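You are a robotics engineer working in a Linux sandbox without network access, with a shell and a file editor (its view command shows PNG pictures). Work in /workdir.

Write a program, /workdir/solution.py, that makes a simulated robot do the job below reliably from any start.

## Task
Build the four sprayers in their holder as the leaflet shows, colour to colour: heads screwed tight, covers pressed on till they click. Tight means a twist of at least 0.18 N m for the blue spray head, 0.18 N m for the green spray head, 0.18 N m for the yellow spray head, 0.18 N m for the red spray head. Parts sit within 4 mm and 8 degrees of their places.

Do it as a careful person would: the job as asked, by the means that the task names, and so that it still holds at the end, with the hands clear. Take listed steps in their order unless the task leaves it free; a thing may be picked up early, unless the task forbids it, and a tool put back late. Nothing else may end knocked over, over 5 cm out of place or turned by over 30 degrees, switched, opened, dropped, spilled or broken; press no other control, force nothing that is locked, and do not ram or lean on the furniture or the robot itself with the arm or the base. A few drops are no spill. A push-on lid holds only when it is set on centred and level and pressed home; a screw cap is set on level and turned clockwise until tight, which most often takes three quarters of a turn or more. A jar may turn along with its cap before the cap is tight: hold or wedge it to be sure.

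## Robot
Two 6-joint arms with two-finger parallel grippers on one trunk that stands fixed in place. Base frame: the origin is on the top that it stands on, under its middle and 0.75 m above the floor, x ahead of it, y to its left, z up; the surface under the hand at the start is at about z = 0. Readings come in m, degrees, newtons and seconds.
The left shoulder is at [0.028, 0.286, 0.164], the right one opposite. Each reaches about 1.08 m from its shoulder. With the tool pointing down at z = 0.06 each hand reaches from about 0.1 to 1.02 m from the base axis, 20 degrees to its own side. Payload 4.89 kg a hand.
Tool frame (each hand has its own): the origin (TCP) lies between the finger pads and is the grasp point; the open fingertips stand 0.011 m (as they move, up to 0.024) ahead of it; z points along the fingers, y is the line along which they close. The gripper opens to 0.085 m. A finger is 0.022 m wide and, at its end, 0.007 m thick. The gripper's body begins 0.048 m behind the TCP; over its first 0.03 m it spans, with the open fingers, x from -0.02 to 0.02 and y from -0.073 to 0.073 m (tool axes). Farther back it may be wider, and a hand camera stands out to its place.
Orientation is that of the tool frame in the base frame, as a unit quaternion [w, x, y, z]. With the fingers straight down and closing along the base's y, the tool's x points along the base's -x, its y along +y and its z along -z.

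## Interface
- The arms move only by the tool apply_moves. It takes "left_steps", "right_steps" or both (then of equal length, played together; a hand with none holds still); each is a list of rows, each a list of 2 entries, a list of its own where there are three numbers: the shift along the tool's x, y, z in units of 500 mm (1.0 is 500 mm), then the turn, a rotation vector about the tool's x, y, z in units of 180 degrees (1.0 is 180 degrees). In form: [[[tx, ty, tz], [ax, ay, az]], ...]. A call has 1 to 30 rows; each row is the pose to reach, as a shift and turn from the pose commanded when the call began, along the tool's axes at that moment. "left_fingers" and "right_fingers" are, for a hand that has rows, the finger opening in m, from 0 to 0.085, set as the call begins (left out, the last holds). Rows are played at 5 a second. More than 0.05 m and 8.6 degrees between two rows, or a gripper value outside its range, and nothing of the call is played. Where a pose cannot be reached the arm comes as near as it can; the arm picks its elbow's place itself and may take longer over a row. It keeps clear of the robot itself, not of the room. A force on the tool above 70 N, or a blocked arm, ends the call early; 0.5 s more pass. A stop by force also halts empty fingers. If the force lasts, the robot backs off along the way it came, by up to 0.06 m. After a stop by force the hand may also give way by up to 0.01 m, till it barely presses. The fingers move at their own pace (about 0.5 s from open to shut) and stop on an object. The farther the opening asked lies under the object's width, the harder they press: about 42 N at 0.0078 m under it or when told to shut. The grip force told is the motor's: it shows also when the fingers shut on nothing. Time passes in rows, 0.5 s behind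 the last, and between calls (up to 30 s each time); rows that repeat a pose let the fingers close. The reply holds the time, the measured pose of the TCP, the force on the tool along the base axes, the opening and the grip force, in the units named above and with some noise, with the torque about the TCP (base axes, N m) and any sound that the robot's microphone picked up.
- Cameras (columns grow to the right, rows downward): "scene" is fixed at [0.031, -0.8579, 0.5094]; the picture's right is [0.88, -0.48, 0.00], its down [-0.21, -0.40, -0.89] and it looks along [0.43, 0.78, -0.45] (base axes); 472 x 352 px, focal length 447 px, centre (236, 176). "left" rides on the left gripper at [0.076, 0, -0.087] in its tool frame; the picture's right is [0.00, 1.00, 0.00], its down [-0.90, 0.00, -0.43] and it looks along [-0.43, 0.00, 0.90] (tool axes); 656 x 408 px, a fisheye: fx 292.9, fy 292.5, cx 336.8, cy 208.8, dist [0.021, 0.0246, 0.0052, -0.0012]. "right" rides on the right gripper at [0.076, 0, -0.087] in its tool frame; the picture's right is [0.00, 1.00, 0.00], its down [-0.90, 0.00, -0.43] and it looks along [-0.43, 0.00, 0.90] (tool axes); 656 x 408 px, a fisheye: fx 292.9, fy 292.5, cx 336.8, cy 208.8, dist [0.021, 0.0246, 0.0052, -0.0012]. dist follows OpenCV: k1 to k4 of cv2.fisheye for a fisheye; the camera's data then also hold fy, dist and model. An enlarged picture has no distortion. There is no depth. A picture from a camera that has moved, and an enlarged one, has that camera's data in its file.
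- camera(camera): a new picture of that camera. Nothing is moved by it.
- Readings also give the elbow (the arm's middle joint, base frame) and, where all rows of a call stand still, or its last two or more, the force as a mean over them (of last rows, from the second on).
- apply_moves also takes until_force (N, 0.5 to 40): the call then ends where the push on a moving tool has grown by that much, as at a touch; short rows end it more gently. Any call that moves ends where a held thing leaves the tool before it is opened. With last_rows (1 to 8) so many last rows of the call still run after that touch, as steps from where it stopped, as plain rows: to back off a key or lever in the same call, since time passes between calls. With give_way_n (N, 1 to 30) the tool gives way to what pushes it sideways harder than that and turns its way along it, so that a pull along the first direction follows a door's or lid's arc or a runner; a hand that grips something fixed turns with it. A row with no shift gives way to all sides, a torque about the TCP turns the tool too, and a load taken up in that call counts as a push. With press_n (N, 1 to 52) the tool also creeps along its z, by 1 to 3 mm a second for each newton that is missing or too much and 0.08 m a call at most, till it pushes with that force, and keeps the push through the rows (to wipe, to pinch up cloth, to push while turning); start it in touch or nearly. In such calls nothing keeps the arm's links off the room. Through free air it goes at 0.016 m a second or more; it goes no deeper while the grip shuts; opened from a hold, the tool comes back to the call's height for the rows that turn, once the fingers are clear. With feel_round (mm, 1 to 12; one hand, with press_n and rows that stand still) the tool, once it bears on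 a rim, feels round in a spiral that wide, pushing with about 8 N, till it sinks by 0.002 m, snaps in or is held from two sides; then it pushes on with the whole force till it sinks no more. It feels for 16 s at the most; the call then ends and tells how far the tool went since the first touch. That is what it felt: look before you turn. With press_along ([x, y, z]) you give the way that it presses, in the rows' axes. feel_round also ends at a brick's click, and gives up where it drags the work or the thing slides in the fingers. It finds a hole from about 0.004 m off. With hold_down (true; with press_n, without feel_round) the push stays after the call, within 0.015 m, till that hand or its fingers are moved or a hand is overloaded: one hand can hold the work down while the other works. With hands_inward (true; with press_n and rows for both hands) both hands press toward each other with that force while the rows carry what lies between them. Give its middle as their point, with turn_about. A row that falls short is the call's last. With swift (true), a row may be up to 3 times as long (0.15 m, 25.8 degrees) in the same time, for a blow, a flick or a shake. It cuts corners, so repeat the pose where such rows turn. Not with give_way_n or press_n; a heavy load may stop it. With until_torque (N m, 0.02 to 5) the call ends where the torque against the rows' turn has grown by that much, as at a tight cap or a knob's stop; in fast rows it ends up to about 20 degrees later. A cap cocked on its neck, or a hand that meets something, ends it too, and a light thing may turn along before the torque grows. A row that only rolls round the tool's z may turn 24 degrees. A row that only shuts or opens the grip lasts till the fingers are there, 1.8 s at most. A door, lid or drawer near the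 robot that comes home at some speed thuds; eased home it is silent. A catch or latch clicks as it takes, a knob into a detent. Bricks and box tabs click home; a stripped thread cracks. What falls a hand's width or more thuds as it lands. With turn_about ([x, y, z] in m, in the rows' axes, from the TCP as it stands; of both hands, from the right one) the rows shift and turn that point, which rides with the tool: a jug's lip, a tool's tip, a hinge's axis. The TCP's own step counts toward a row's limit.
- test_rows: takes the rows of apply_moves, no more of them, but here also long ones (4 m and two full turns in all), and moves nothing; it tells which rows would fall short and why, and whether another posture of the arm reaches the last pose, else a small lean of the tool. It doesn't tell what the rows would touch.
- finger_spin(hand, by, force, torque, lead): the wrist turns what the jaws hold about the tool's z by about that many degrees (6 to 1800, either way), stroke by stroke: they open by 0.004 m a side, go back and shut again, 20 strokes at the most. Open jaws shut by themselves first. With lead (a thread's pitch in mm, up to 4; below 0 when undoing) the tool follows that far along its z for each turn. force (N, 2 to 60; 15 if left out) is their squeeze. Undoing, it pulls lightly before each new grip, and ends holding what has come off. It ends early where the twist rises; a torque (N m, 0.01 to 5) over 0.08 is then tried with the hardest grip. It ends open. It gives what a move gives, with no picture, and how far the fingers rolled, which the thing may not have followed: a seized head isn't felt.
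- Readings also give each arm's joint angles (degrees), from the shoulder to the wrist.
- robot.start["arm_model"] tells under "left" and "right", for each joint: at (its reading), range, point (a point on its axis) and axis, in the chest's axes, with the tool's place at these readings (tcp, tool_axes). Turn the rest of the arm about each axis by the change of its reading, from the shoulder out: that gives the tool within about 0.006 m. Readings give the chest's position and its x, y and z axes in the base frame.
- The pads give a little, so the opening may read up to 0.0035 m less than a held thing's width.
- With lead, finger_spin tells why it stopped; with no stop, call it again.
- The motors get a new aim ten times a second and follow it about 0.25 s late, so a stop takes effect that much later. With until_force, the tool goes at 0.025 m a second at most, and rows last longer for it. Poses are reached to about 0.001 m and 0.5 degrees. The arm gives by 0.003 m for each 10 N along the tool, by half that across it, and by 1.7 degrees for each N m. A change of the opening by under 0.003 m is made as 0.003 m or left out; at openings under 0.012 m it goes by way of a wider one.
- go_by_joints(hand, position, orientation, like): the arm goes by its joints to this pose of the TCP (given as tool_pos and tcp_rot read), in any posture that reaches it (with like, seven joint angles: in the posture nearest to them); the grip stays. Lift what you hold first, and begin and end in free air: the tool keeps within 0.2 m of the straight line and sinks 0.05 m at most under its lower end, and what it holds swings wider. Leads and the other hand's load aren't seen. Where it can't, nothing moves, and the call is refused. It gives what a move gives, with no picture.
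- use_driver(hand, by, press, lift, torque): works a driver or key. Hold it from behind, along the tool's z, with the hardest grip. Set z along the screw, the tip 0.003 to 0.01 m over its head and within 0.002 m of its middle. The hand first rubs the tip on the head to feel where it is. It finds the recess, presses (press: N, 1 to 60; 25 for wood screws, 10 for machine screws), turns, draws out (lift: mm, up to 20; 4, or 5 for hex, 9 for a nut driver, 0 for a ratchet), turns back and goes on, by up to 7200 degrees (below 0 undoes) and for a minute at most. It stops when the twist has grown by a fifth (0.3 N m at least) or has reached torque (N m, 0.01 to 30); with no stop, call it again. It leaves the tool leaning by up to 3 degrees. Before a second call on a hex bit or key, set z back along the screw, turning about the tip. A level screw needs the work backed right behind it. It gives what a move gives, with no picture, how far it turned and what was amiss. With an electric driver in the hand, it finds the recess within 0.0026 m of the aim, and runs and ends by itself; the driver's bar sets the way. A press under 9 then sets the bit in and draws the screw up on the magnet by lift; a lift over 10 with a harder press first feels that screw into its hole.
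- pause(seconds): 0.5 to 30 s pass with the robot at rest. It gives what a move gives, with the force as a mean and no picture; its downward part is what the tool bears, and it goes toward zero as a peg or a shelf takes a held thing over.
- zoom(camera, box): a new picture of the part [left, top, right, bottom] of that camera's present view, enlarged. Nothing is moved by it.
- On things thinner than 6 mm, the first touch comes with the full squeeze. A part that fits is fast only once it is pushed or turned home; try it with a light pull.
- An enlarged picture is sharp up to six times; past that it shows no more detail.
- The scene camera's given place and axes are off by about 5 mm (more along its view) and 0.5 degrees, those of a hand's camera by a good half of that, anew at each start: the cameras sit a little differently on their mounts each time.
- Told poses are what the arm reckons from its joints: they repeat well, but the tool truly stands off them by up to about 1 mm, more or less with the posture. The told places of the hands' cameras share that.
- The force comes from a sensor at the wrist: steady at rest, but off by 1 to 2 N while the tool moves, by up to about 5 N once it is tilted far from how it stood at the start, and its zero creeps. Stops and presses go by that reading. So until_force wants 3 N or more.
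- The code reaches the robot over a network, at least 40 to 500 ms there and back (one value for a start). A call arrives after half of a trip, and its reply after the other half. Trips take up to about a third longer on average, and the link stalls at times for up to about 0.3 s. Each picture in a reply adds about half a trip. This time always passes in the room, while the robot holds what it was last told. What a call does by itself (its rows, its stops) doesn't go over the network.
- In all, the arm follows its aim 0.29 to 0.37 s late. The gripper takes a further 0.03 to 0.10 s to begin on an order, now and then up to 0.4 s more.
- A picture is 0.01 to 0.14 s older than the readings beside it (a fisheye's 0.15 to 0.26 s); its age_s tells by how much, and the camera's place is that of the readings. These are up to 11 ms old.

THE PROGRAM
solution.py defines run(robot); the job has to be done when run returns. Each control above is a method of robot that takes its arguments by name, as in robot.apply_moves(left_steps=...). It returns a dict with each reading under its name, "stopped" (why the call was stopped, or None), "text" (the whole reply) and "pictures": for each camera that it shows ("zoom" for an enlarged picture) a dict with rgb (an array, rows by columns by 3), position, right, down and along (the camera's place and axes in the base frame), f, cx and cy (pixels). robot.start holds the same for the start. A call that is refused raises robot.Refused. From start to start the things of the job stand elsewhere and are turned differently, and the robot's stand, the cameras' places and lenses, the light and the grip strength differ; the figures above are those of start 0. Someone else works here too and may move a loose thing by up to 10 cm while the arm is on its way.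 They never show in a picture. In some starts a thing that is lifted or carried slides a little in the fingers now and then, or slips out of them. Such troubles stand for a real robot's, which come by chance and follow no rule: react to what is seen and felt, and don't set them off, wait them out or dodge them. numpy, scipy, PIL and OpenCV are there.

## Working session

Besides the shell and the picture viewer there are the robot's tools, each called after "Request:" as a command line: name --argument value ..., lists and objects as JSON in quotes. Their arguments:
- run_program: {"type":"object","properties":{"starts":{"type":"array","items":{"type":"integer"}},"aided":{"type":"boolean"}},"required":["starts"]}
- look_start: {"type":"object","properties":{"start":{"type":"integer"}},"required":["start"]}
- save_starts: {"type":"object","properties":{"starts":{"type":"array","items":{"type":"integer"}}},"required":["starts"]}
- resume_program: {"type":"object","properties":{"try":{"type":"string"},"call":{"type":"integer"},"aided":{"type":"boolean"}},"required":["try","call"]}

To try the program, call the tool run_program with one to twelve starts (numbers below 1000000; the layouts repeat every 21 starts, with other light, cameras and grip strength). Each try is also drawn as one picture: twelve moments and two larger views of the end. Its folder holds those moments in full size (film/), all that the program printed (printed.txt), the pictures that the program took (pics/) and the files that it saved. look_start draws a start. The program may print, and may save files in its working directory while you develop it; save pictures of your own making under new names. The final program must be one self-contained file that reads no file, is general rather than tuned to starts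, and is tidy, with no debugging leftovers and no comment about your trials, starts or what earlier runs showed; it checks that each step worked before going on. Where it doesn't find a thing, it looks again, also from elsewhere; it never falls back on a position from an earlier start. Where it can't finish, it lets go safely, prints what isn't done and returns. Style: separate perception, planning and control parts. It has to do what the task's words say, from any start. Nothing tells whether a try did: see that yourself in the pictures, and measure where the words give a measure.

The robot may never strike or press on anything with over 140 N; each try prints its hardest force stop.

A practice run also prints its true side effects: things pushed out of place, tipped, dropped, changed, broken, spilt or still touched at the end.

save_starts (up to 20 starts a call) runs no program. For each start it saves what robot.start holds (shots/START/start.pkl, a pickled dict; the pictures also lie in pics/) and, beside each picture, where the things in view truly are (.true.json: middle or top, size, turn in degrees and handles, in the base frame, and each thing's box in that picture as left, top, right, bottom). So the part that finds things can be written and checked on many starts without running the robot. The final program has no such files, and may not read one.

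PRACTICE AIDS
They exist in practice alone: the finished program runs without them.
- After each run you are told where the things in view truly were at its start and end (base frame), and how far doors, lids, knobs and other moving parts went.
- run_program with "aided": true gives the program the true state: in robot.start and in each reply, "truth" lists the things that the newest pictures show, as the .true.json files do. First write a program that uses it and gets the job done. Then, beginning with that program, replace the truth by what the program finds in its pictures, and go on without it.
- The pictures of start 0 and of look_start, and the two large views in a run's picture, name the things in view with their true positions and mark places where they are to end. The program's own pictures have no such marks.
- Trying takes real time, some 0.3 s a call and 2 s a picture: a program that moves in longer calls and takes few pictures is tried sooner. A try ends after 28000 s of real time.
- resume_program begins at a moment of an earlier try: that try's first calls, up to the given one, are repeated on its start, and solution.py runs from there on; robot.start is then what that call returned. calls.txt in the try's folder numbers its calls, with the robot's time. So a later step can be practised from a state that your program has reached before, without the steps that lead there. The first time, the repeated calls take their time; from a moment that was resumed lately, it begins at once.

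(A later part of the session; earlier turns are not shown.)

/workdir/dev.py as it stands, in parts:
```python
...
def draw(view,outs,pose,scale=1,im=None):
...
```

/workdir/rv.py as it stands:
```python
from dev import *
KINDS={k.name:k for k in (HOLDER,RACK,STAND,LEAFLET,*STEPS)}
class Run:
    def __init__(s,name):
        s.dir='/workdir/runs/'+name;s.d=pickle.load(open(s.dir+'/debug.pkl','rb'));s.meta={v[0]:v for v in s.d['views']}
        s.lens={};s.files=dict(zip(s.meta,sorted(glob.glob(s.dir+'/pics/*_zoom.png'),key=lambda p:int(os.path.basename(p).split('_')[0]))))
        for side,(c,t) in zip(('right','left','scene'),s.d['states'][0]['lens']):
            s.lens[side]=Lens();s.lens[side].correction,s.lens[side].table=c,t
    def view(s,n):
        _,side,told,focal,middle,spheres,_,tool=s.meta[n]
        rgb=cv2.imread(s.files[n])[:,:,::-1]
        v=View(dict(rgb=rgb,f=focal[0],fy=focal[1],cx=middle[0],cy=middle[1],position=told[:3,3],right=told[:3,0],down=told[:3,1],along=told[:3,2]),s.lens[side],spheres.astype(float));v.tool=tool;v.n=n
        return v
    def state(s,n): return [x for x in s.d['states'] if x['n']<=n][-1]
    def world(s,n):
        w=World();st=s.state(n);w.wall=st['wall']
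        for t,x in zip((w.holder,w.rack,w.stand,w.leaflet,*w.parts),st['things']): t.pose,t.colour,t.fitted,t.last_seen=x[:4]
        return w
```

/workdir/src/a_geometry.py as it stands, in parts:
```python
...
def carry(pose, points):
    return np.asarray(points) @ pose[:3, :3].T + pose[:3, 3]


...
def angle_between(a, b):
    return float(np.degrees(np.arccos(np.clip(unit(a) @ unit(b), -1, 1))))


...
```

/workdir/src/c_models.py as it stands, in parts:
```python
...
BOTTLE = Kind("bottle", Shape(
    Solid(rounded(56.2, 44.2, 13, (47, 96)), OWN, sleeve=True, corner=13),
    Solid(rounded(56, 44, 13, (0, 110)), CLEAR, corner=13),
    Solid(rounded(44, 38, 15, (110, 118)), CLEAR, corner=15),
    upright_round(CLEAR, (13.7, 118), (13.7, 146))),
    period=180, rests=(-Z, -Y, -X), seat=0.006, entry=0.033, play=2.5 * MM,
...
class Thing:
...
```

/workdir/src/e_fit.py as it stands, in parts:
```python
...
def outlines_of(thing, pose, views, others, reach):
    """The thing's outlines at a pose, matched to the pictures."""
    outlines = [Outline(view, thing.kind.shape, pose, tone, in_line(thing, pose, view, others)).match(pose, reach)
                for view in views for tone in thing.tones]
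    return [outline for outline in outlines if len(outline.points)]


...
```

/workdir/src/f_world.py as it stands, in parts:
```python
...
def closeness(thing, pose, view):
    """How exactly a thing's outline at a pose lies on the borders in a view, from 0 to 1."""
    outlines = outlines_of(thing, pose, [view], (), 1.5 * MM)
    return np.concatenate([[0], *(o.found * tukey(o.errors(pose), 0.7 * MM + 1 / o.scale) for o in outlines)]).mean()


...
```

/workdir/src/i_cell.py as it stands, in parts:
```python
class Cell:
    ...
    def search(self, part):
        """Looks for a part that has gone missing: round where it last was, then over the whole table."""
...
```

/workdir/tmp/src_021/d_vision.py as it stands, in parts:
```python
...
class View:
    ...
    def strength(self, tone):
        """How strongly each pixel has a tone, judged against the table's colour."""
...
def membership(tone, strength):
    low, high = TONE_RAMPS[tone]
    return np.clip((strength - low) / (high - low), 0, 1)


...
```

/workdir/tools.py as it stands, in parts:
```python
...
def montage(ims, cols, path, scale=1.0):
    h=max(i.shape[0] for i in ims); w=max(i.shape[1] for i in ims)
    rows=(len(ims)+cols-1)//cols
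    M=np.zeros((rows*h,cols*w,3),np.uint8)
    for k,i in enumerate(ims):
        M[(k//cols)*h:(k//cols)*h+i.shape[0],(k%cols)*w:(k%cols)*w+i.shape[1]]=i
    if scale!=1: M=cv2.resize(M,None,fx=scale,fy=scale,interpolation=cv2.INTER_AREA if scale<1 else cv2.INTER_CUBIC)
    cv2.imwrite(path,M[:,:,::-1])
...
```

```bash
cd /workdir && sed -n '64,100p;122,165p' runs/033_start6/log.txt | grep -v "off by" | cut -c1-170
```

```text
== advance bottle ['yellow', 'green', 'blue'] after call 52 cpu 49
-- pick yellow bottle [468 -222 73] right cost 0.1 slant 0 w 44 open 64 release 64 to [345.5 -124.3 6.2]
  #53 t120 l 13  [499.0 163.3 381.3] yaw -49.7 F [0.9 -1.2 -0.4] Tz -0.02 w 64.0 0 q -35   
  #54 t125 r 24 fingers=0.064 [468.6 -222.1 181.9] yaw -117.7 F [0.3 -0.1 0.9] Tz 0.02 w 64.0 0 q 127   
  #55 zoom right
     fit yellow bottle 49/60 moved [0.8 -2.2 0.0] [0.0 -0.0 0.0] ERR [1.9 -1.1 0.0] yaw -0.7 tilt 0.0/0
     fit blue bottle 25/86 moved [0.3 -2.5 -0.0] [-0.0 -0.0 4.4] ERR [-0.5 -3.1 0.0] yaw 5.2 tilt 0.0/0
  #56 t126 r 1  [469.2 -223.9 181.9] yaw -117.7 F [0.1 0.2 0.5] Tz 0.00 w 64.0 0 q 126   
  #57 t130 r 18 force=5 [469.3 -224.6 104.8] yaw -117.7 F [-0.1 0.7 0.7] Tz -0.01 w 64.0 0 q 126   
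  #58 t132 r 1 fingers=0 [469.5 -224.5 105.5] yaw -117.7 F [-0.5 1.0 3.6] Tz 0.00 w 41.3 36 q 126   
  #59 t134 r 6  [468.5 -223.7 282.8] yaw -117.7 F [0.3 0.3 -0.4] Tz 0.00 w 41.3 37 q 126   
  #60 t137 r 10  [345.3 -124.4 170.8] yaw -89.7 F [0.5 -0.4 0.0] Tz 0.01 w 41.3 37 q 117   
  #61 zoom right
     fit yellow bottle 55/63 moved [0.1 0.2 -0.2] [-0.0 0.4 -0.1] ERR [0.7 -0.1 0.9] yaw 0.5 tilt 0.7/0
     fit yellow bottle 52/61 moved [2.7 0.4 -6.4] [0.0 -0.7 -0.2] ERR [0.9 2.2 7.1] yaw 0.5 tilt 0.6/0
     inhand yellow bottle [2.7 0.4 -6.4] [0.0 -0.7 -0.2] close 0.78
  #62 t138 r 3  [345.0 -127.3 148.0] yaw -90.2 F [0.4 0.7 0.4] Tz 0.00 w 41.3 36 q 116   
  #63 t142 r 22 force=4 [345.4 -127.2 112.1] yaw -90.2 F [0.6 0.0 2.1] Tz 0.02 w 41.3 37 q 116 row 15 (right hand): touch  
-- lowered yellow bottle True calls 2 at [0.0 0.0 7.2] seat [0.0 0.0 0.0]
  #64 t143 r 1 fingers=0.064 [345.4 -127.2 112.0] yaw -89.7 F [0.8 -0.6 1.1] Tz -0.01 w 64.0 0 q 116   
  #65 t145 r 3  [345.1 -127.4 204.9] yaw -89.7 F [0.4 0.3 0.1] Tz 0.00 w 64.0 0 q 116   
  #66 zoom right
     fit yellow bottle 47/60 moved [1.7 -1.2 0.0] [0.0 0.0 -0.7] ERR [2.2 -0.5 0.2] yaw -0.5 tilt 0.0/0
== advance bottle ['green', 'blue'] after call 66 cpu 50
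  #67 t149 r 17  [416.6 -125.6 339.9] yaw 29.9 F [-0.3 0.3 -0.1] Tz -0.02 w 64.0 0 q -7   
  #68 zoom right
  #69 t151 r 6  [542.7 -261.2 339.8] yaw -0.1 F [0.1 0.2 0.1] Tz 0.02 w 64.0 0 q 3   
  #70 zoom right
   detect 2 views: blue bottle MISSING
  #71 t154 l 8  [394.4 370.8 486.0] yaw -19.9 F [-0.3 -1.0 0.0] Tz 0.00 w 64.0 0 q -35   
  #72 t157 r 10  [453.5 69.8 339.9] yaw 29.7 F [-0.1 -0.2 0.0] Tz 0.00 w 64.0 0 q 9   
  #73 zoom right
   detect 3 views: blue bottle MISSING
  #74 t160 r 8  [623.0 -98.7 340.2] yaw 60.3 F [-0.1 0.4 0.1] Tz 0.00 w 64.0 0 q -42   
  #75 zoom right
   detect 4 views: blue bottle [444 -110 73] t0
== advance bottle ['green', 'blue'] after call 75 cpu 52
== advance bottle ['blue'] after call 88 cpu 52
-- pick blue bottle [444 -110 73] left cost 0.0 slant 0 w 44 open 64 release 64 to [344.8 94.9 6.2]
  #89 t188 r 9  [83.6 -112.7 323.5] yaw 111.0 F [0.5 0.1 0.7] Tz -0.01 w 64.0 0 q -51   
  #90 t192 l 17 fingers=0.064 [442.1 -110.4 181.9] yaw -90.0 F [0.5 -0.3 -1.1] Tz -0.02 w 64.0 0 q -48   
  #91 zoom left
     fit blue bottle 23/60 moved [1.8 -0.7 0.0] [-0.0 0.0 0.8] ERR [2.5 -0.6 -0.0] yaw 0.7 tilt 0.0/0
!! TROUBLE the blue bottle is no longer where it was
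  #92 t194 l 2  [442.4 -110.3 222.8] yaw -90.0 F [0.9 -0.5 0.0] Tz -0.02 w 64.0 0 q -48   
== advance bottle ['blue'] after call 92 cpu 53
  #93 t196 l 10  [500.1 163.1 381.2] yaw -62.7 F [0.2 -1.1 0.0] Tz -0.04 w 64.0 0 q -48   
  #94 t200 r 12  [418.5 -124.6 339.7] yaw 30.1 F [-0.5 -0.1 0.1] Tz 0.00 w 64.0 0 q -7   
  #95 zoom right
  #96 t202 r 6  [543.6 -259.7 338.9] yaw 0.2 F [-0.7 -0.2 0.5] Tz -0.02 w 64.0 0 q 3   
  #97 zoom right
   detect 2 views: blue bottle MISSING
  #98 t205 l 8  [395.1 370.8 486.6] yaw -32.9 F [0.7 -0.6 -0.5] Tz -0.02 w 64.0 0 q -48   
  #99 t207 r 10  [455.2 70.7 339.8] yaw 29.7 F [0.4 0.2 0.3] Tz 0.00 w 64.0 0 q 9   
  #100 zoom right
   detect 3 views: blue bottle MISSING
  #101 t210 r 7  [624.4 -98.0 339.9] yaw 60.3 F [-0.3 0.3 0.5] Tz -0.01 w 64.0 0 q -42   
  #102 zoom right
   detect 4 views: blue bottle [444 -110 73] t0
== advance bottle ['blue'] after call 102 cpu 55
-- pick blue bottle [444 -110 73] left cost 0.1 slant 0 w 44 open 64 release 64 to [344.8 94.9 6.2]
  #103 t214 r 10  [568.5 -417.3 380.0] yaw 27.7 F [0.8 0.1 0.4] Tz 0.00 w 64.0 0 q -43   
  #104 t218 l 17 fingers=0.064 [443.5 -110.1 181.6] yaw -89.9 F [0.3 -0.4 -0.1] Tz -0.01 w 64.0 0 q -48   
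  #105 zoom left
     fit blue bottle 21/60 moved [1.1 -0.2 0.0] [-0.0 0.0 0.3] ERR [2.1 -0.1 -0.0] yaw 0.5 tilt 0.0/0
!! TROUBLE the blue bottle is no longer where it was
  #106 t220 l 2  [443.6 -109.9 223.2] yaw -89.9 F [0.2 0.1 0.3] Tz -0.02 w 64.0 0 q -48   
== advance bottle ['blue'] after call 106 cpu 55
  #107 t222 l 10  [499.2 163.6 381.2] yaw -62.9 F [-0.3 -1.2 0.2] Tz -0.02 w 64.0 0 q -48   
  #108 t225 r 10  [418.7 -124.4 339.4] yaw 29.8 F [0.4 -0.3 0.2] Tz -0.01 w 64.0 0 q -7   
  #109 zoom right
  #110 t227 r 6  [544.2 -260.3 340.1] yaw 0.3 F [-0.4 0.6 0.9] Tz 0.02 w 64.0 0 q 3   
  #111 zoom right
   detect 2 views: blue bottle MISSING
  #112 t230 l 8  [394.0 370.5 486.8] yaw -32.6 F [0.1 -0.8 0.6] Tz 0.00 w 64.0 0 q -48   
  #113 t233 r 10  [456.2 70.2 339.7] yaw 30.1 F [-0.1 -0.2 0.7] Tz -0.02 w 64.0 0 q 9   
  #114 zoom right
   detect 3 views: blue bottle [444 -110 71] t1
== advance bottle ['blue'] after call 114 cpu 57
-- pick blue bottle [444 -110 71] left cost 0.1 slant 1 w 44 open 64 release 64 to [344.8 94.9 6.2]
  #115 t237 r 14  [399.7 -285.8 621.9] yaw -9.1 F [-0.2 0.0 1.1] Tz -0.02 w 64.0 0 q 9   
```

```bash
cd /workdir && cat > t.py <<'E'
from rv import *
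r=Run('033_start6');ims=[]
def show(n,kind,colour,pose=None):
    v=r.view(n);w=r.world(n);p=[p for p in w.parts if p.kind is kind and p.colour==colour][0]
    pose=p.pose if pose is None else pose
    outs=outlines_of(p,pose,[v],w.known,0.0015)
    im=draw(v,outs,pose);m=(membership(colour,v.strength(colour))*255).astype(np.uint8)
    ims.extend([im,np.dstack([m]*3)]);return pose
p=show(91,BOTTLE,'blue');show(68,BOTTLE,'blue',p);show(70,BOTTLE,'blue',p)
montage(ims,2,'m.png',0.8)
E
OMP_NUM_THREADS=1 python t.py | cut -c1-260
```

```text
(no output)
```

View /workdir/m.png

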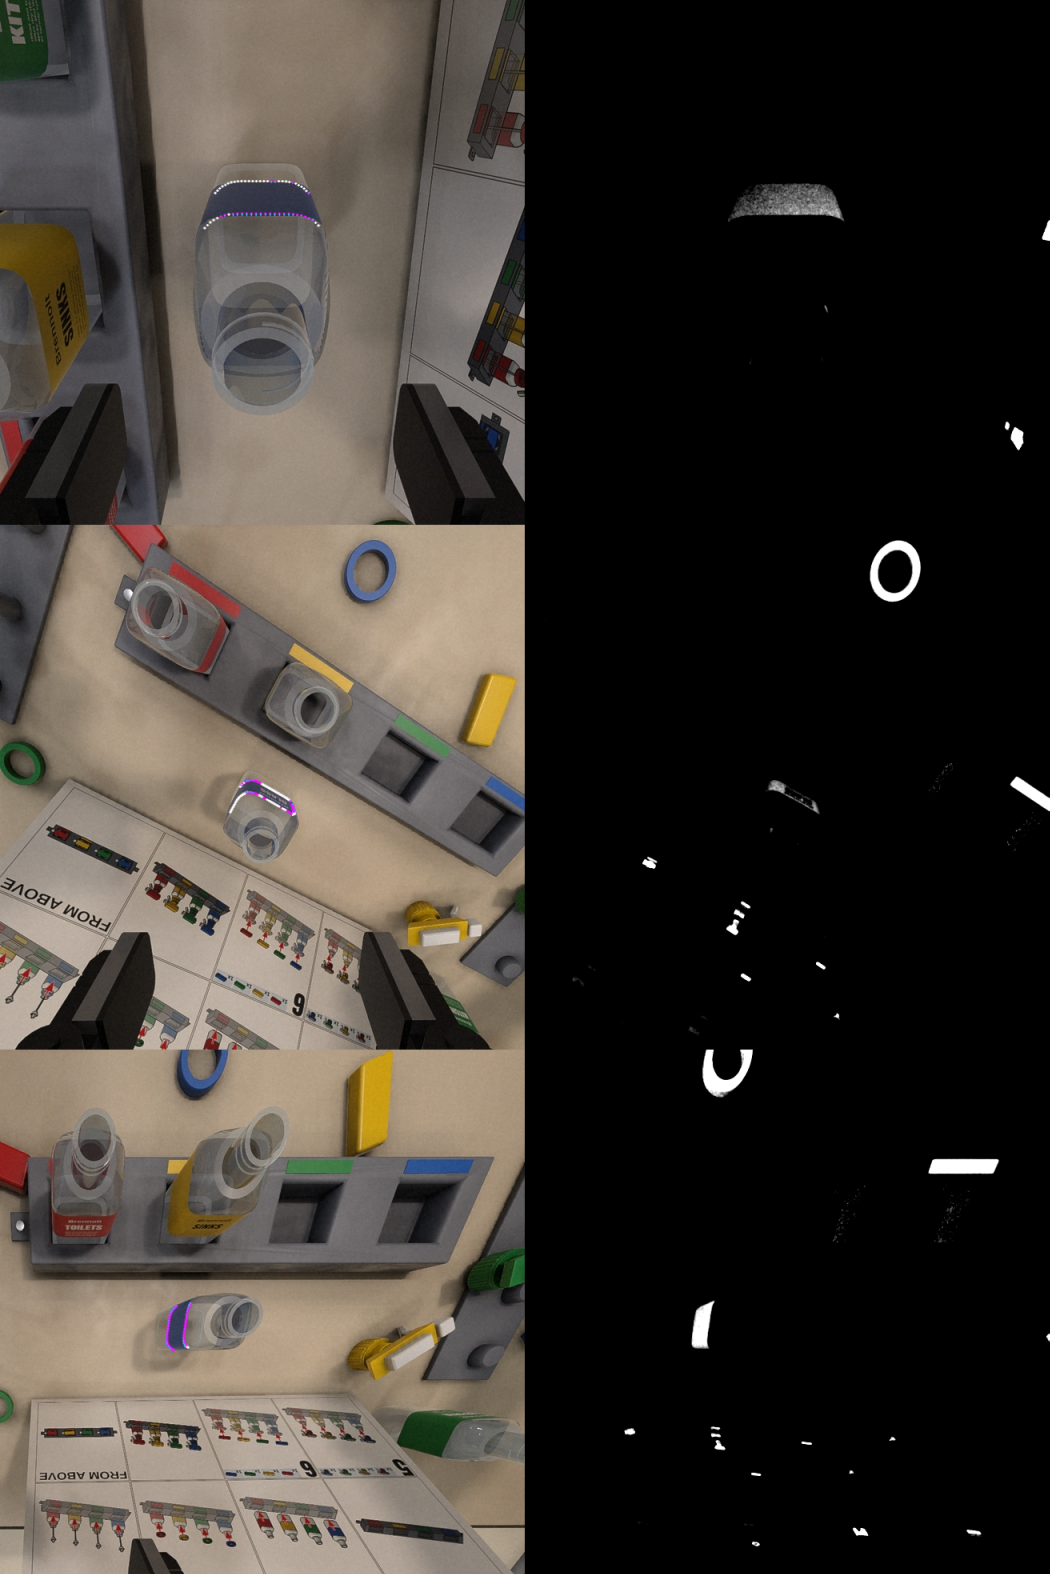

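```bash
cd /workdir && cat > fr.py <<'E'
# replay of recorded fits
from rv import *
import re
def records(name):
    r=Run(name);lines=[l for l in open(r.dir+'/log.txt') if l.startswith('     fit')]
    assert len(lines)==len(r.d['fits'])
    for l,(n,kind,colour,p0,p1,pivot,spread,reaches,others) in zip(lines,r.d['fits']):
        m=re.search(r'ERR \[(\S+) (\S+) (\S+)\] yaw (\S+) tilt (\S+)/(\S+)',l);k=KINDS[kind]
        true=None if not m else carry(p1,k.shape.centre)-np.array(m.groups()[:3],float)/1000
        a,b=map(int,re.search(r'(\d+)/(\d+) moved',l).groups())
        yield dict(run=r,n=n,thing=Thing(k,colour,p0),p0=p0,p1=p1,pivot=pivot,spread=spread,reaches=reaches,others=[Thing(KINDS[a_],b_,c_) for a_,b_,c_ in others],true=true,old=(a,b),tilt=m and float(m.group(6)),line=l.strip())
RUNS=['033_start%d'%i for i in (0,4,5,6,8,10,11)]
E
cat > t.py <<'E'
from fr import *
for name in RUNS:
    R=list(records(name))
    for a,b in zip(R,R[1:]):
        if a['reaches']==(4,2,1.2,0.8) and len(b['reaches'])==5 and a['true'] is not None:
            v=a['run'].view(a['n']);T=a['pivot'][:3,:3];c=lambda p:(carry(p,a['thing'].kind.shape.centre)-a['true'])@T*1000
            ca,cb=closeness(a['thing'],a['p1'],v),closeness(a['thing'],b['p1'],v)
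            if max(abs(c(a['p0'])).max(),abs(c(a['p1'])).max())>2 or (cb>ca+0.05) :
                print(name[4:],a['n'],a['thing'],'prior',c(a['p0']).round(1),'kept',c(a['p1']).round(1),'%.2f'%ca,'slid',c(b['p1']).round(1),'%.2f'%cb,'tilt',a['tilt'],'%.1f'%angle_between(b['p1'][:3,2],Z),'SLID' if cb>ca+0.05 else '')
E
OMP_NUM_THREADS=1 python t.py | cut -c1-200
```

```text
start0 46 red bottle prior [-0.4  0.  -0.7] kept [-0.1  0.3 -0.8] 0.74 slid [ 1.8  0.4 -6. ] 0.79 tilt 0.0 0.9 SLID
start0 61 yellow bottle prior [ 1.2 -0.1 -0.2] kept [-0.  -0.3 -0.3] 0.60 slid [ 0.9 -0.1 -2.7] 0.66 tilt 0.0 0.5 SLID
start0 107 red neck ring prior [-0.4 -0.1  0.1] kept [-0.3 -0.7  0.4] 0.75 slid [-1.2 -0.7  1.6] 0.91 tilt 0.0 0.8 SLID
start4 59 yellow bottle prior [ 1.4 -0.1 -1.2] kept [ 2.7 -0.  -1.4] 0.72 slid [ 4.9 -0.1 -7.5] 0.77 tilt 0.0 1.1 
start4 154 blue neck ring prior [-0.  -1.1 -0. ] kept [-0.6 -2.   0.1] 0.91 slid [-1.8 -1.9  2.1] 0.91 tilt 0.0 1.2 
start4 375 blue spray head prior [-2.7 -0.1  0.8] kept [-2. -0.  0.] 0.77 slid [-1.4  0.  -0.7] 0.81 tilt 0.0 0.2 
start4 437 green spray head prior [ 2.   1.1 -0.8] kept [ 1.5  1.7 -0.9] 0.63 slid [ 2.3  1.7 -2.1] 0.68 tilt 100.0 100.8 SLID
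start4 601 green pump cover prior [-1.3 -0.2  0.9] kept [-2.6 -0.4  0.3] 0.89 slid [-2.5 -0.4  0.1] 0.91 tilt 0.0 0.7 
start6 61 yellow bottle prior [-0.4  0.5 -0.7] kept [-0.1  0.7 -0.9] 0.71 slid [ 2.2  0.9 -7.1] 0.78 tilt 0.0 0.6 SLID
start8 60 yellow bottle prior [-2.1 -0.7 -0.9] kept [ 0.5 -1.  -1. ] 0.79 slid [ 3.4 -1.1 -8.5] 0.86 tilt 0.0 0.5 SLID
start8 120 yellow neck ring prior [2.7 0.5 0.6] kept [1.3 0.2 0.9] 0.95 slid [0.8 0.2 1.5] 0.95 tilt 0.0 0.5 
start10 89 blue bottle prior [ -0.1  -0.4 -12.1] kept [  3.9   0.4 -11.8] 0.74 slid [ 3.2  0.3 -9.8] 0.78 tilt 0.0 1.6 
start10 106 blue bottle prior [  3.5   1.  -11.8] kept [  3.3   1.  -11.8] 0.78 slid [  3.2   1.1 -11.3] 0.80 tilt 2.0 0.1 
start10 147 blue bottle prior [  3.6   0.7 -12. ] kept [  3.5   0.6 -12. ] 0.79 slid [  3.2   0.7 -11.2] 0.79 tilt 2.0 0.3 
start10 226 blue bottle prior [ 13.3   0.1 -11.9] kept [ 13.3   0.1 -11.9] 0.00 slid [  6.9  -0.7 -15.8] 0.70 tilt 2.0 0.9 SLID
start10 258 blue bottle prior [ 0.4 -0.2 -5.5] kept [ 3.6 -0.5 -5.4] 0.72 slid [ 4.3 -0.5 -7.5] 0.73 tilt 0.0 1.0 
start10 332 blue neck ring prior [-2.1  0.2  0.3] kept [-1.7  0.2 -0.3] 0.93 slid [-1.4  0.2 -0.8] 0.95 tilt 0.0 0.7 
start10 551 green spray head prior [ 0.9 -0.3  0. ] kept [ 0.8  0.7 -0.7] 0.77 slid [ 2.   0.7 -2.1] 0.83 tilt 1.0 0.4 SLID
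start10 569 green spray head prior [ 2.4  0.9 -1.5] kept [ 2.1  0.7 -1.5] 0.84 slid [ 1.7  0.8 -1.1] 0.84 tilt 1.0 0.1 
start10 944 blue pump cover prior [-2.4 -0.3 -0.1] kept [-0.2 -0.1 -0.6] 0.79 slid [-0.2 -0.1 -0.6] 0.80 tilt 0.0 1.2 
start11 75 yellow bottle prior [-1.8 -0.  -4.8] kept [ 0.6 -0.6 -4.6] 0.63 slid [-0.1 -0.6 -2.8] 0.89 tilt 0.0 0.4 SLID
start11 92 green bottle prior [-1.6  0.5 -0.5] kept [-2.1 -0.3 -0.6] 0.76 slid [-0.6 -0.3 -4.8] 0.79 tilt 0.0 0.8 
start11 137 yellow neck ring prior [-1.5  1.   0.8] kept [-3.   0.4  0.8] 0.91 slid [-3.6  0.5  1.6] 0.91 tilt 0.0 1.0 
start11 451 green spray head prior [ 0.3 -0.1  1.8] kept [-0.7  0.6  1.2] 0.81 slid [-0.2  0.7 -0.1] 0.87 tilt 1.0 0.4 SLID
```

```bash
cd /workdir && n=$(grep -n "pick yellow pump cover" runs/033_start10/log.txt | head -1 | cut -d: -f1); sed -n "$n,+75p" runs/033_start10/log.txt | grep -v "off by" | cut -c1-175
```

```text
-- pick yellow pump cover [362 186 10] right cost 5.7 slant 7 w 61 open 81 release 81 to [343.8 -130.2 181.1]
  #708 t1324 l 15  [286.6 133.2 622.1] yaw -120.1 F [0.7 0.0 -0.9] Tz 0.02 w 45.9 0 q -90
  #709 t1331 r 30 fingers=0.0808 [382.6 156.8 238.2] yaw -86.8 F [0.0 0.7 1.0] Tz 0.02 w 81.3 0 q 137
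  #710 t1333 r 3 fingers=0.0808 [361.1 207.4 183.9] yaw -85.8 F [0.1 1.5 1.5] Tz 0.02 w 81.3 0 q 141
  #711 zoom right
     fit yellow pump cover 132/132 moved [0.2 -0.3 -0.0] [0.3 0.8 -1.1] 
  #712 t1334 r 4  [362.6 187.2 53.3] yaw -87.0 F [-0.6 1.1 1.5] Tz 0.03 w 81.3 0 q 141
  #713 zoom right
     fit yellow pump cover 125/134 moved [-0.4 0.3 -0.0] [-0.5 -4.7 3.6] 
  #714 t1335 r 1  [359.0 187.5 54.5] yaw -83.4 F [-0.5 0.3 1.0] Tz 0.04 w 81.3 0 q 139
  #715 t1337 r 7 force=5 [360.1 187.6 26.2] yaw -83.5 F [-1.0 0.3 1.5] Tz 0.05 w 81.3 0 q 139
  #716 t1339 r 1 fingers=0 [360.2 187.7 26.3] yaw -83.5 F [-0.8 0.7 1.2] Tz 0.04 w 62.7 38 q 139
  #717 t1341 r 6  [359.9 187.5 204.2] yaw -83.5 F [-0.8 0.9 0.9] Tz 0.02 w 62.7 38 q 139
  #718 t1345 r 15  [408.3 -148.4 274.9] yaw -15.2 F [-1.0 0.5 1.4] Tz 0.02 w 62.7 38 q 39
  #719 zoom right
     fit yellow pump cover 95/95 moved [-0.1 0.5 0.2] [0.0 -0.2 -1.1] 
     fit yellow pump cover 101/101 moved [-0.9 0.4 1.7] [0.0 -8.4 -1.4] 
     inhand yellow pump cover [-0.9 0.4 1.7] [0.0 -8.4 -1.4] close 0.95
  #720 zoom right
     fit yellow spray head 68/79 moved [-0.1 2.8 0.0] [-0.0 -0.0 0.8] 
  #721 t1347 r 5  [342.7 -127.7 228.0] yaw -16.3 F [-0.4 0.5 1.4] Tz 0.02 w 62.7 39 q 44
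  #722 t1349 r 16 force=4 [342.6 -127.4 215.0] yaw -15.8 F [-0.2 0.5 0.9] Tz 0.00 w 62.7 39 q 43 row 10 (right hand): touch
  #723 t1351 r 3  [340.7 -127.3 227.9] yaw -15.8 F [-0.2 0.5 0.6] Tz 0.00 w 62.7 38 q 43
  #724 t1353 r 16 force=4 [341.3 -126.6 215.2] yaw -15.6 F [-0.5 0.6 1.4] Tz 0.04 w 62.7 38 q 43 row 8 (right hand): touch
  #725 t1354 r 3  [344.0 -127.9 227.9] yaw -15.8 F [-0.5 0.2 0.9] Tz 0.00 w 62.7 38 q 43
  #726 t1356 r 16 force=4 [344.2 -128.0 215.8] yaw -15.8 F [-1.2 0.4 1.6] Tz 0.00 w 62.7 38 q 43 row 9 (right hand): touch
  #727 t1358 r 3  [341.5 -125.5 227.4] yaw -15.8 F [-0.5 0.1 0.1] Tz -0.01 w 62.7 38 q 43
  #728 t1360 r 16 force=4 [342.1 -125.7 215.2] yaw -16.3 F [-0.4 0.3 2.4] Tz 0.03 w 62.7 38 q 44 row 10 (right hand): touch
  #729 t1362 r 3  [340.8 -128.6 228.0] yaw -16.3 F [-0.2 0.9 0.9] Tz -0.01 w 62.7 38 q 44
  #730 t1364 r 16 force=4 [340.9 -129.1 215.4] yaw -16.2 F [-0.8 0.2 3.9] Tz 0.10 w 62.7 38 q 43 row 9 (right hand): touch
  #731 t1365 r 3  [344.3 -126.2 227.5] yaw -16.3 F [-0.4 0.1 1.3] Tz 0.01 w 62.7 38 q 44
  #732 t1368 r 16 force=4 [344.0 -126.0 214.3] yaw -15.8 F [-0.4 0.0 2.8] Tz 0.02 w 62.7 38 q 43 row 10 (right hand): touch
  #733 t1372 r 26 force=26 [344.9 -126.0 212.2] yaw -15.6 F [-1.0 -0.6 7.0] Tz 0.10 w 62.7 38 q 43 row 17 (right hand): touch
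  #734 t1378 r 26 force=34 [345.6 -126.9 202.9] yaw -15.5 F [-1.1 -2.1 8.9] Tz 0.21 w 62.1 36 q 43 row 26 (right hand): touch
  #735 t1379 r 3  [343.2 -129.4 225.1] yaw -15.9 F [-0.4 0.1 0.9] Tz 0.00 w 62.1 36 q 43
  #736 t1382 r 16 force=4 [343.7 -128.9 206.1] yaw -15.8 F [-0.1 0.7 2.4] Tz 0.06 w 62.1 36 q 43 row 14 (right hand): touch
  #737 t1387 r 26 force=26 [344.4 -128.6 202.9] yaw -15.8 F [0.5 0.1 8.4] Tz 0.12 w 62.1 37 q 43 row 19 (right hand): touch
  #738 t1391 r 26 force=34 [343.3 -128.7 202.3] yaw -15.8 F [-0.6 1.2 9.8] Tz 0.02 w 62.1 36 q 43 row 19 (right hand): touch
  #739 t1392 r 2  [342.2 -129.5 254.8] yaw -15.8 F [-0.5 0.7 0.4] Tz -0.01 w 62.1 36 q 43
-- lowered yellow pump cover False calls 19 at [0.5 -1.9 50.0] seat [0.0 0.0 0.0]
  #740 t1394 r 3  [409.9 -150.5 277.9] yaw -16.8 F [-0.8 0.5 0.8] Tz 0.01 w 62.1 36 q 37
  #741 zoom right
     fit yellow pump cover 90/95 moved [-1.3 -0.5 -1.6] [-0.0 -0.5 1.2] 
     fit yellow pump cover 91/91 moved [0.2 -0.0 -3.7] [-0.0 2.2 1.1] 
     inhand yellow pump cover [0.2 -0.0 -3.7] [-0.0 2.2 1.1] close 0.98
  #742 zoom right
     fit yellow spray head 71/92 moved [0.2 -0.5 0.0] [0.0 -0.0 0.1] 
  #743 t1396 r 6  [342.8 -127.5 224.4] yaw -14.9 F [-0.3 0.1 1.5] Tz 0.02 w 62.1 36 q 43
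  #744 t1399 r 16 force=4 [343.0 -127.8 204.7] yaw -14.9 F [-0.8 0.3 2.6] Tz 0.02 w 62.1 36 q 43 row 14 (right hand): touch
  #745 t1403 r 26 force=26 [343.5 -127.8 202.5] yaw -15.1 F [-0.7 -0.9 7.4] Tz 0.04 w 62.1 36 q 43 row 18 (right hand): touch
  #746 t1407 r 26 force=34 [343.6 -127.7 202.3] yaw -14.9 F [-0.7 -0.3 8.7] Tz -0.02 w 62.1 36 q 43 row 18 (right hand): touch
  #747 t1409 r 3  [341.9 -127.3 221.3] yaw -14.9 F [-0.4 0.4 0.1] Tz 0.00 w 62.1 37 q 43
  #748 t1412 r 16 force=4 [340.6 -127.7 205.5] yaw -14.8 F [-0.5 0.2 1.9] Tz 0.02 w 62.1 36 q 43 row 14 (right hand): touch
  #749 t1416 r 26 force=26 [341.9 -127.0 202.5] yaw -15.0 F [-0.4 -0.9 7.8] Tz 0.00 w 62.1 36 q 44 row 18 (right hand): touch
  #750 t1421 r 26 force=34 [342.2 -127.3 202.1] yaw -14.8 F [-0.6 -0.7 7.9] Tz 0.01 w 62.1 36 q 43 row 20 (right hand): touch
  #751 t1422 r 3  [345.2 -128.5 221.5] yaw -14.8 F [-0.3 0.6 0.5] Tz -0.01 w 62.1 36 q 43
  #752 t1425 r 16 force=4 [344.8 -128.8 205.5] yaw -14.8 F [-0.6 0.3 2.1] Tz 0.04 w 62.1 36 q 43 row 11 (right hand): touch
  #753 t1429 r 26 force=26 [345.4 -127.9 202.6] yaw -14.8 F [-1.5 0.2 7.2] Tz 0.03 w 62.1 36 q 43 row 18 (right hand): touch
  #754 t1433 r 26 force=34 [344.2 -128.0 202.2] yaw -14.6 F [-0.9 1.4 8.5] Tz 0.01 w 62.1 37 q 43 row 19 (right hand): touch
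  #755 t1435 r 3  [341.6 -125.9 221.4] yaw -14.6 F [0.0 0.8 0.4] Tz -0.01 w 62.1 36 q 43
  #756 t1438 r 16 force=4 [341.9 -126.6 204.9] yaw -14.6 F [-0.5 0.1 2.0] Tz 0.03 w 62.1 36 q 43 row 13 (right hand): touch
  #757 t1442 r 26 force=26 [342.7 -126.1 202.8] yaw -14.5 F [-0.5 -1.2 6.8] Tz 0.03 w 62.1 37 q 43 row 17 (right hand): touch
  #758 t1446 r 26 force=34 [342.7 -126.7 201.9] yaw -14.6 F [0.3 -2.0 8.4] Tz 0.03 w 62.1 37 q 43 row 19 (right hand): touch
  #759 t1448 r 3  [339.7 -128.6 221.0] yaw -14.6 F [0.1 0.6 0.2] Tz -0.01 w 62.1 36 q 43
  #760 t1451 r 16 force=4 [341.9 -129.3 204.7] yaw -15.1 F [-0.2 0.6 2.7] Tz 0.01 w 62.1 37 q 43 row 14 (right hand): touch
  #761 t1455 r 26 force=26 [342.1 -129.1 202.5] yaw -15.1 F [-0.2 0.8 8.1] Tz 0.00 w 62.1 36 q 44 row 18 (right hand): touch
  #762 t1459 r 26 force=34 [341.2 -129.2 201.4] yaw -15.1 F [-0.1 0.3 8.7] Tz 0.02 w 62.1 37 q 44 row 19 (right hand): touch
  #763 t1461 r 3  [343.6 -127.0 222.0] yaw -15.1 F [-0.7 0.0 0.4] Tz 0.00 w 62.1 36 q 43
```

```bash
cd /workdir && cat > t.py <<'E'
from fr import *
R=[x for x in records('033_start10') if 705<x['n']<900];ims=[]
for i,x in enumerate(R):
    if i+1<len(R) and R[i+1]['n']==x['n']: continue
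    v=x['run'].view(x['n']);outs=outlines_of(x['thing'],x['p1'],[v],x['others'],0.0015)
    im=draw(v,outs,x['p1']);cv2.putText(im,str(x['n']),(10,30),0,1,(0,0,0),2);ims.append(im);print(x['n'],x['line'][:120])
montage(ims[:12],4,'m.png',0.6)
E
OMP_NUM_THREADS=1 python t.py | cut -c1-200;  n=$(grep -n "pick yellow pump cover" runs/033_start10/log.txt | tail -1 | cut -d: -f1); sed -n "$n,+30p" runs/033_start10/log.txt | grep -v "off by" | cut -c1-175
```

```text
707 fit red pump cover 99/132 moved [-1.4 -0.2 0.0] [-0.0 0.0 -0.1]
711 fit yellow pump cover 132/132 moved [0.2 -0.3 -0.0] [0.3 0.8 -1.1]
713 fit yellow pump cover 125/134 moved [-0.4 0.3 -0.0] [-0.5 -4.7 3.6]
719 fit yellow pump cover 101/101 moved [-0.9 0.4 1.7] [0.0 -8.4 -1.4]
720 fit yellow spray head 68/79 moved [-0.1 2.8 0.0] [-0.0 -0.0 0.8]
741 fit yellow pump cover 91/91 moved [0.2 -0.0 -3.7] [-0.0 2.2 1.1]
742 fit yellow spray head 71/92 moved [0.2 -0.5 0.0] [0.0 -0.0 0.1]
799 fit yellow pump cover 93/93 moved [0.1 0.5 -0.8] [-0.0 -5.1 1.1]
800 fit yellow spray head 63/81 moved [-0.4 -0.4 0.0] [-0.0 -0.0 1.1]
893 fit yellow pump cover 91/91 moved [-1.0 -0.5 -1.6] [0.0 1.1 -0.1]
-- pick yellow pump cover [220 140 8] right cost 0.8 slant 0 w 26 open 46 release 46 to [343.6 -128.2 181.1]
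  #899 t1758 r 14 fingers=0.0462 [220.3 140.5 186.7] yaw 30.1 F [-0.3 0.3 0.5] Tz 0.01 w 45.9 0 q 31
  #900 zoom right
     fit yellow pump cover 132/132 moved [2.0 0.3 0.0] [-0.0 0.0 0.8] 
     fit green pump cover 82/82 moved [0.7 -0.6 -0.0] [0.0 0.0 -0.0] ERR [-0.0 1.6 -0.3] yaw -0.1 tilt 0.0/0
  #901 t1760 r 4  [221.8 140.7 52.1] yaw 30.7 F [-0.2 0.5 0.6] Tz 0.03 w 45.9 0 q 30
  #902 zoom right
     fit yellow pump cover 132/132 moved [-0.8 -0.6 -0.0] [-0.0 -0.0 -0.1] 
  #903 t1761 r 1  [221.3 139.6 51.4] yaw 30.7 F [0.1 0.1 0.6] Tz 0.03 w 45.9 0 q 30
  #904 t1763 r 6 force=5 [221.7 139.9 27.0] yaw 30.7 F [0.8 0.4 0.5] Tz 0.03 w 45.9 0 q 30
  #905 t1764 r 1 fingers=0 [221.6 139.9 27.1] yaw 30.7 F [0.9 0.7 1.0] Tz 0.03 w 26.7 39 q 30
  #906 t1766 r 6  [221.5 140.0 206.0] yaw 30.7 F [0.2 0.1 0.0] Tz 0.01 w 26.7 38 q 30
  #907 t1768 l 9  [18.2 56.7 622.4] yaw -165.1 F [0.3 0.2 -0.3] Tz 0.00 w 45.9 0 q -90
  #908 t1772 r 12  [359.2 -60.2 278.0] yaw 76.8 F [0.1 0.6 0.6] Tz 0.02 w 26.7 39 q -43
  #909 zoom right
     fit yellow pump cover 85/88 moved [-0.4 0.9 -0.3] [0.0 -0.4 -0.1] 
     fit yellow pump cover 84/87 moved [-0.4 0.9 -0.1] [0.0 -1.2 -0.1] 
     inhand yellow pump cover [-0.4 0.9 -0.3] [0.0 -0.4 -0.1] close 0.92
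  #910 zoom right
     fit yellow spray head 78/96 moved [0.5 1.0 0.0] [0.0 -0.0 1.0] 
  #911 t1774 r 5  [345.1 -127.6 227.8] yaw 77.7 F [0.4 0.9 1.0] Tz 0.02 w 26.7 39 q -51
  #912 t1777 r 16 force=4 [345.1 -127.5 208.8] yaw 77.7 F [0.6 0.5 1.9] Tz 0.02 w 26.7 38 q -51 row 14 (right hand): touch
  #913 t1781 r 26 force=26 [345.6 -127.6 206.9] yaw 77.7 F [-0.7 0.4 3.8] Tz 0.01 w 26.7 39 q -51 row 17 (right hand): touch snap
-- lowered yellow pump cover True calls 3 at [0.0 0.0 -0.9] seat [0.0 0.0 0.0]
  #914 t1782 r 1 fingers=0.0462 [344.6 -127.1 205.8] yaw 77.7 F [0.2 0.4 0.4] Tz 0.01 w 45.9 0 q -51
  #915 t1783 r 2  [344.4 -127.2 253.2] yaw 77.7 F [0.2 0.0 0.2] Tz 0.01 w 45.9 0 q -51
  #916 zoom right
     fit yellow pump cover 104/132 moved [-0.1 0.9 0.0] [0.0 -0.0 0.3] 
== advance pump cover ['green', 'blue'] after call 916 cpu 86
-- pick green pump cover [137 78 8] right cost 0.8 slant 0 w 26 open 46 release 46 to [348.4 -17.0 181.1]
  #917 t1786 r 12 fingers=0.0462 [137.0 77.3 186.0] yaw 83.5 F [0.2 0.2 0.9] Tz 0.02 w 45.9 0 q -18
```

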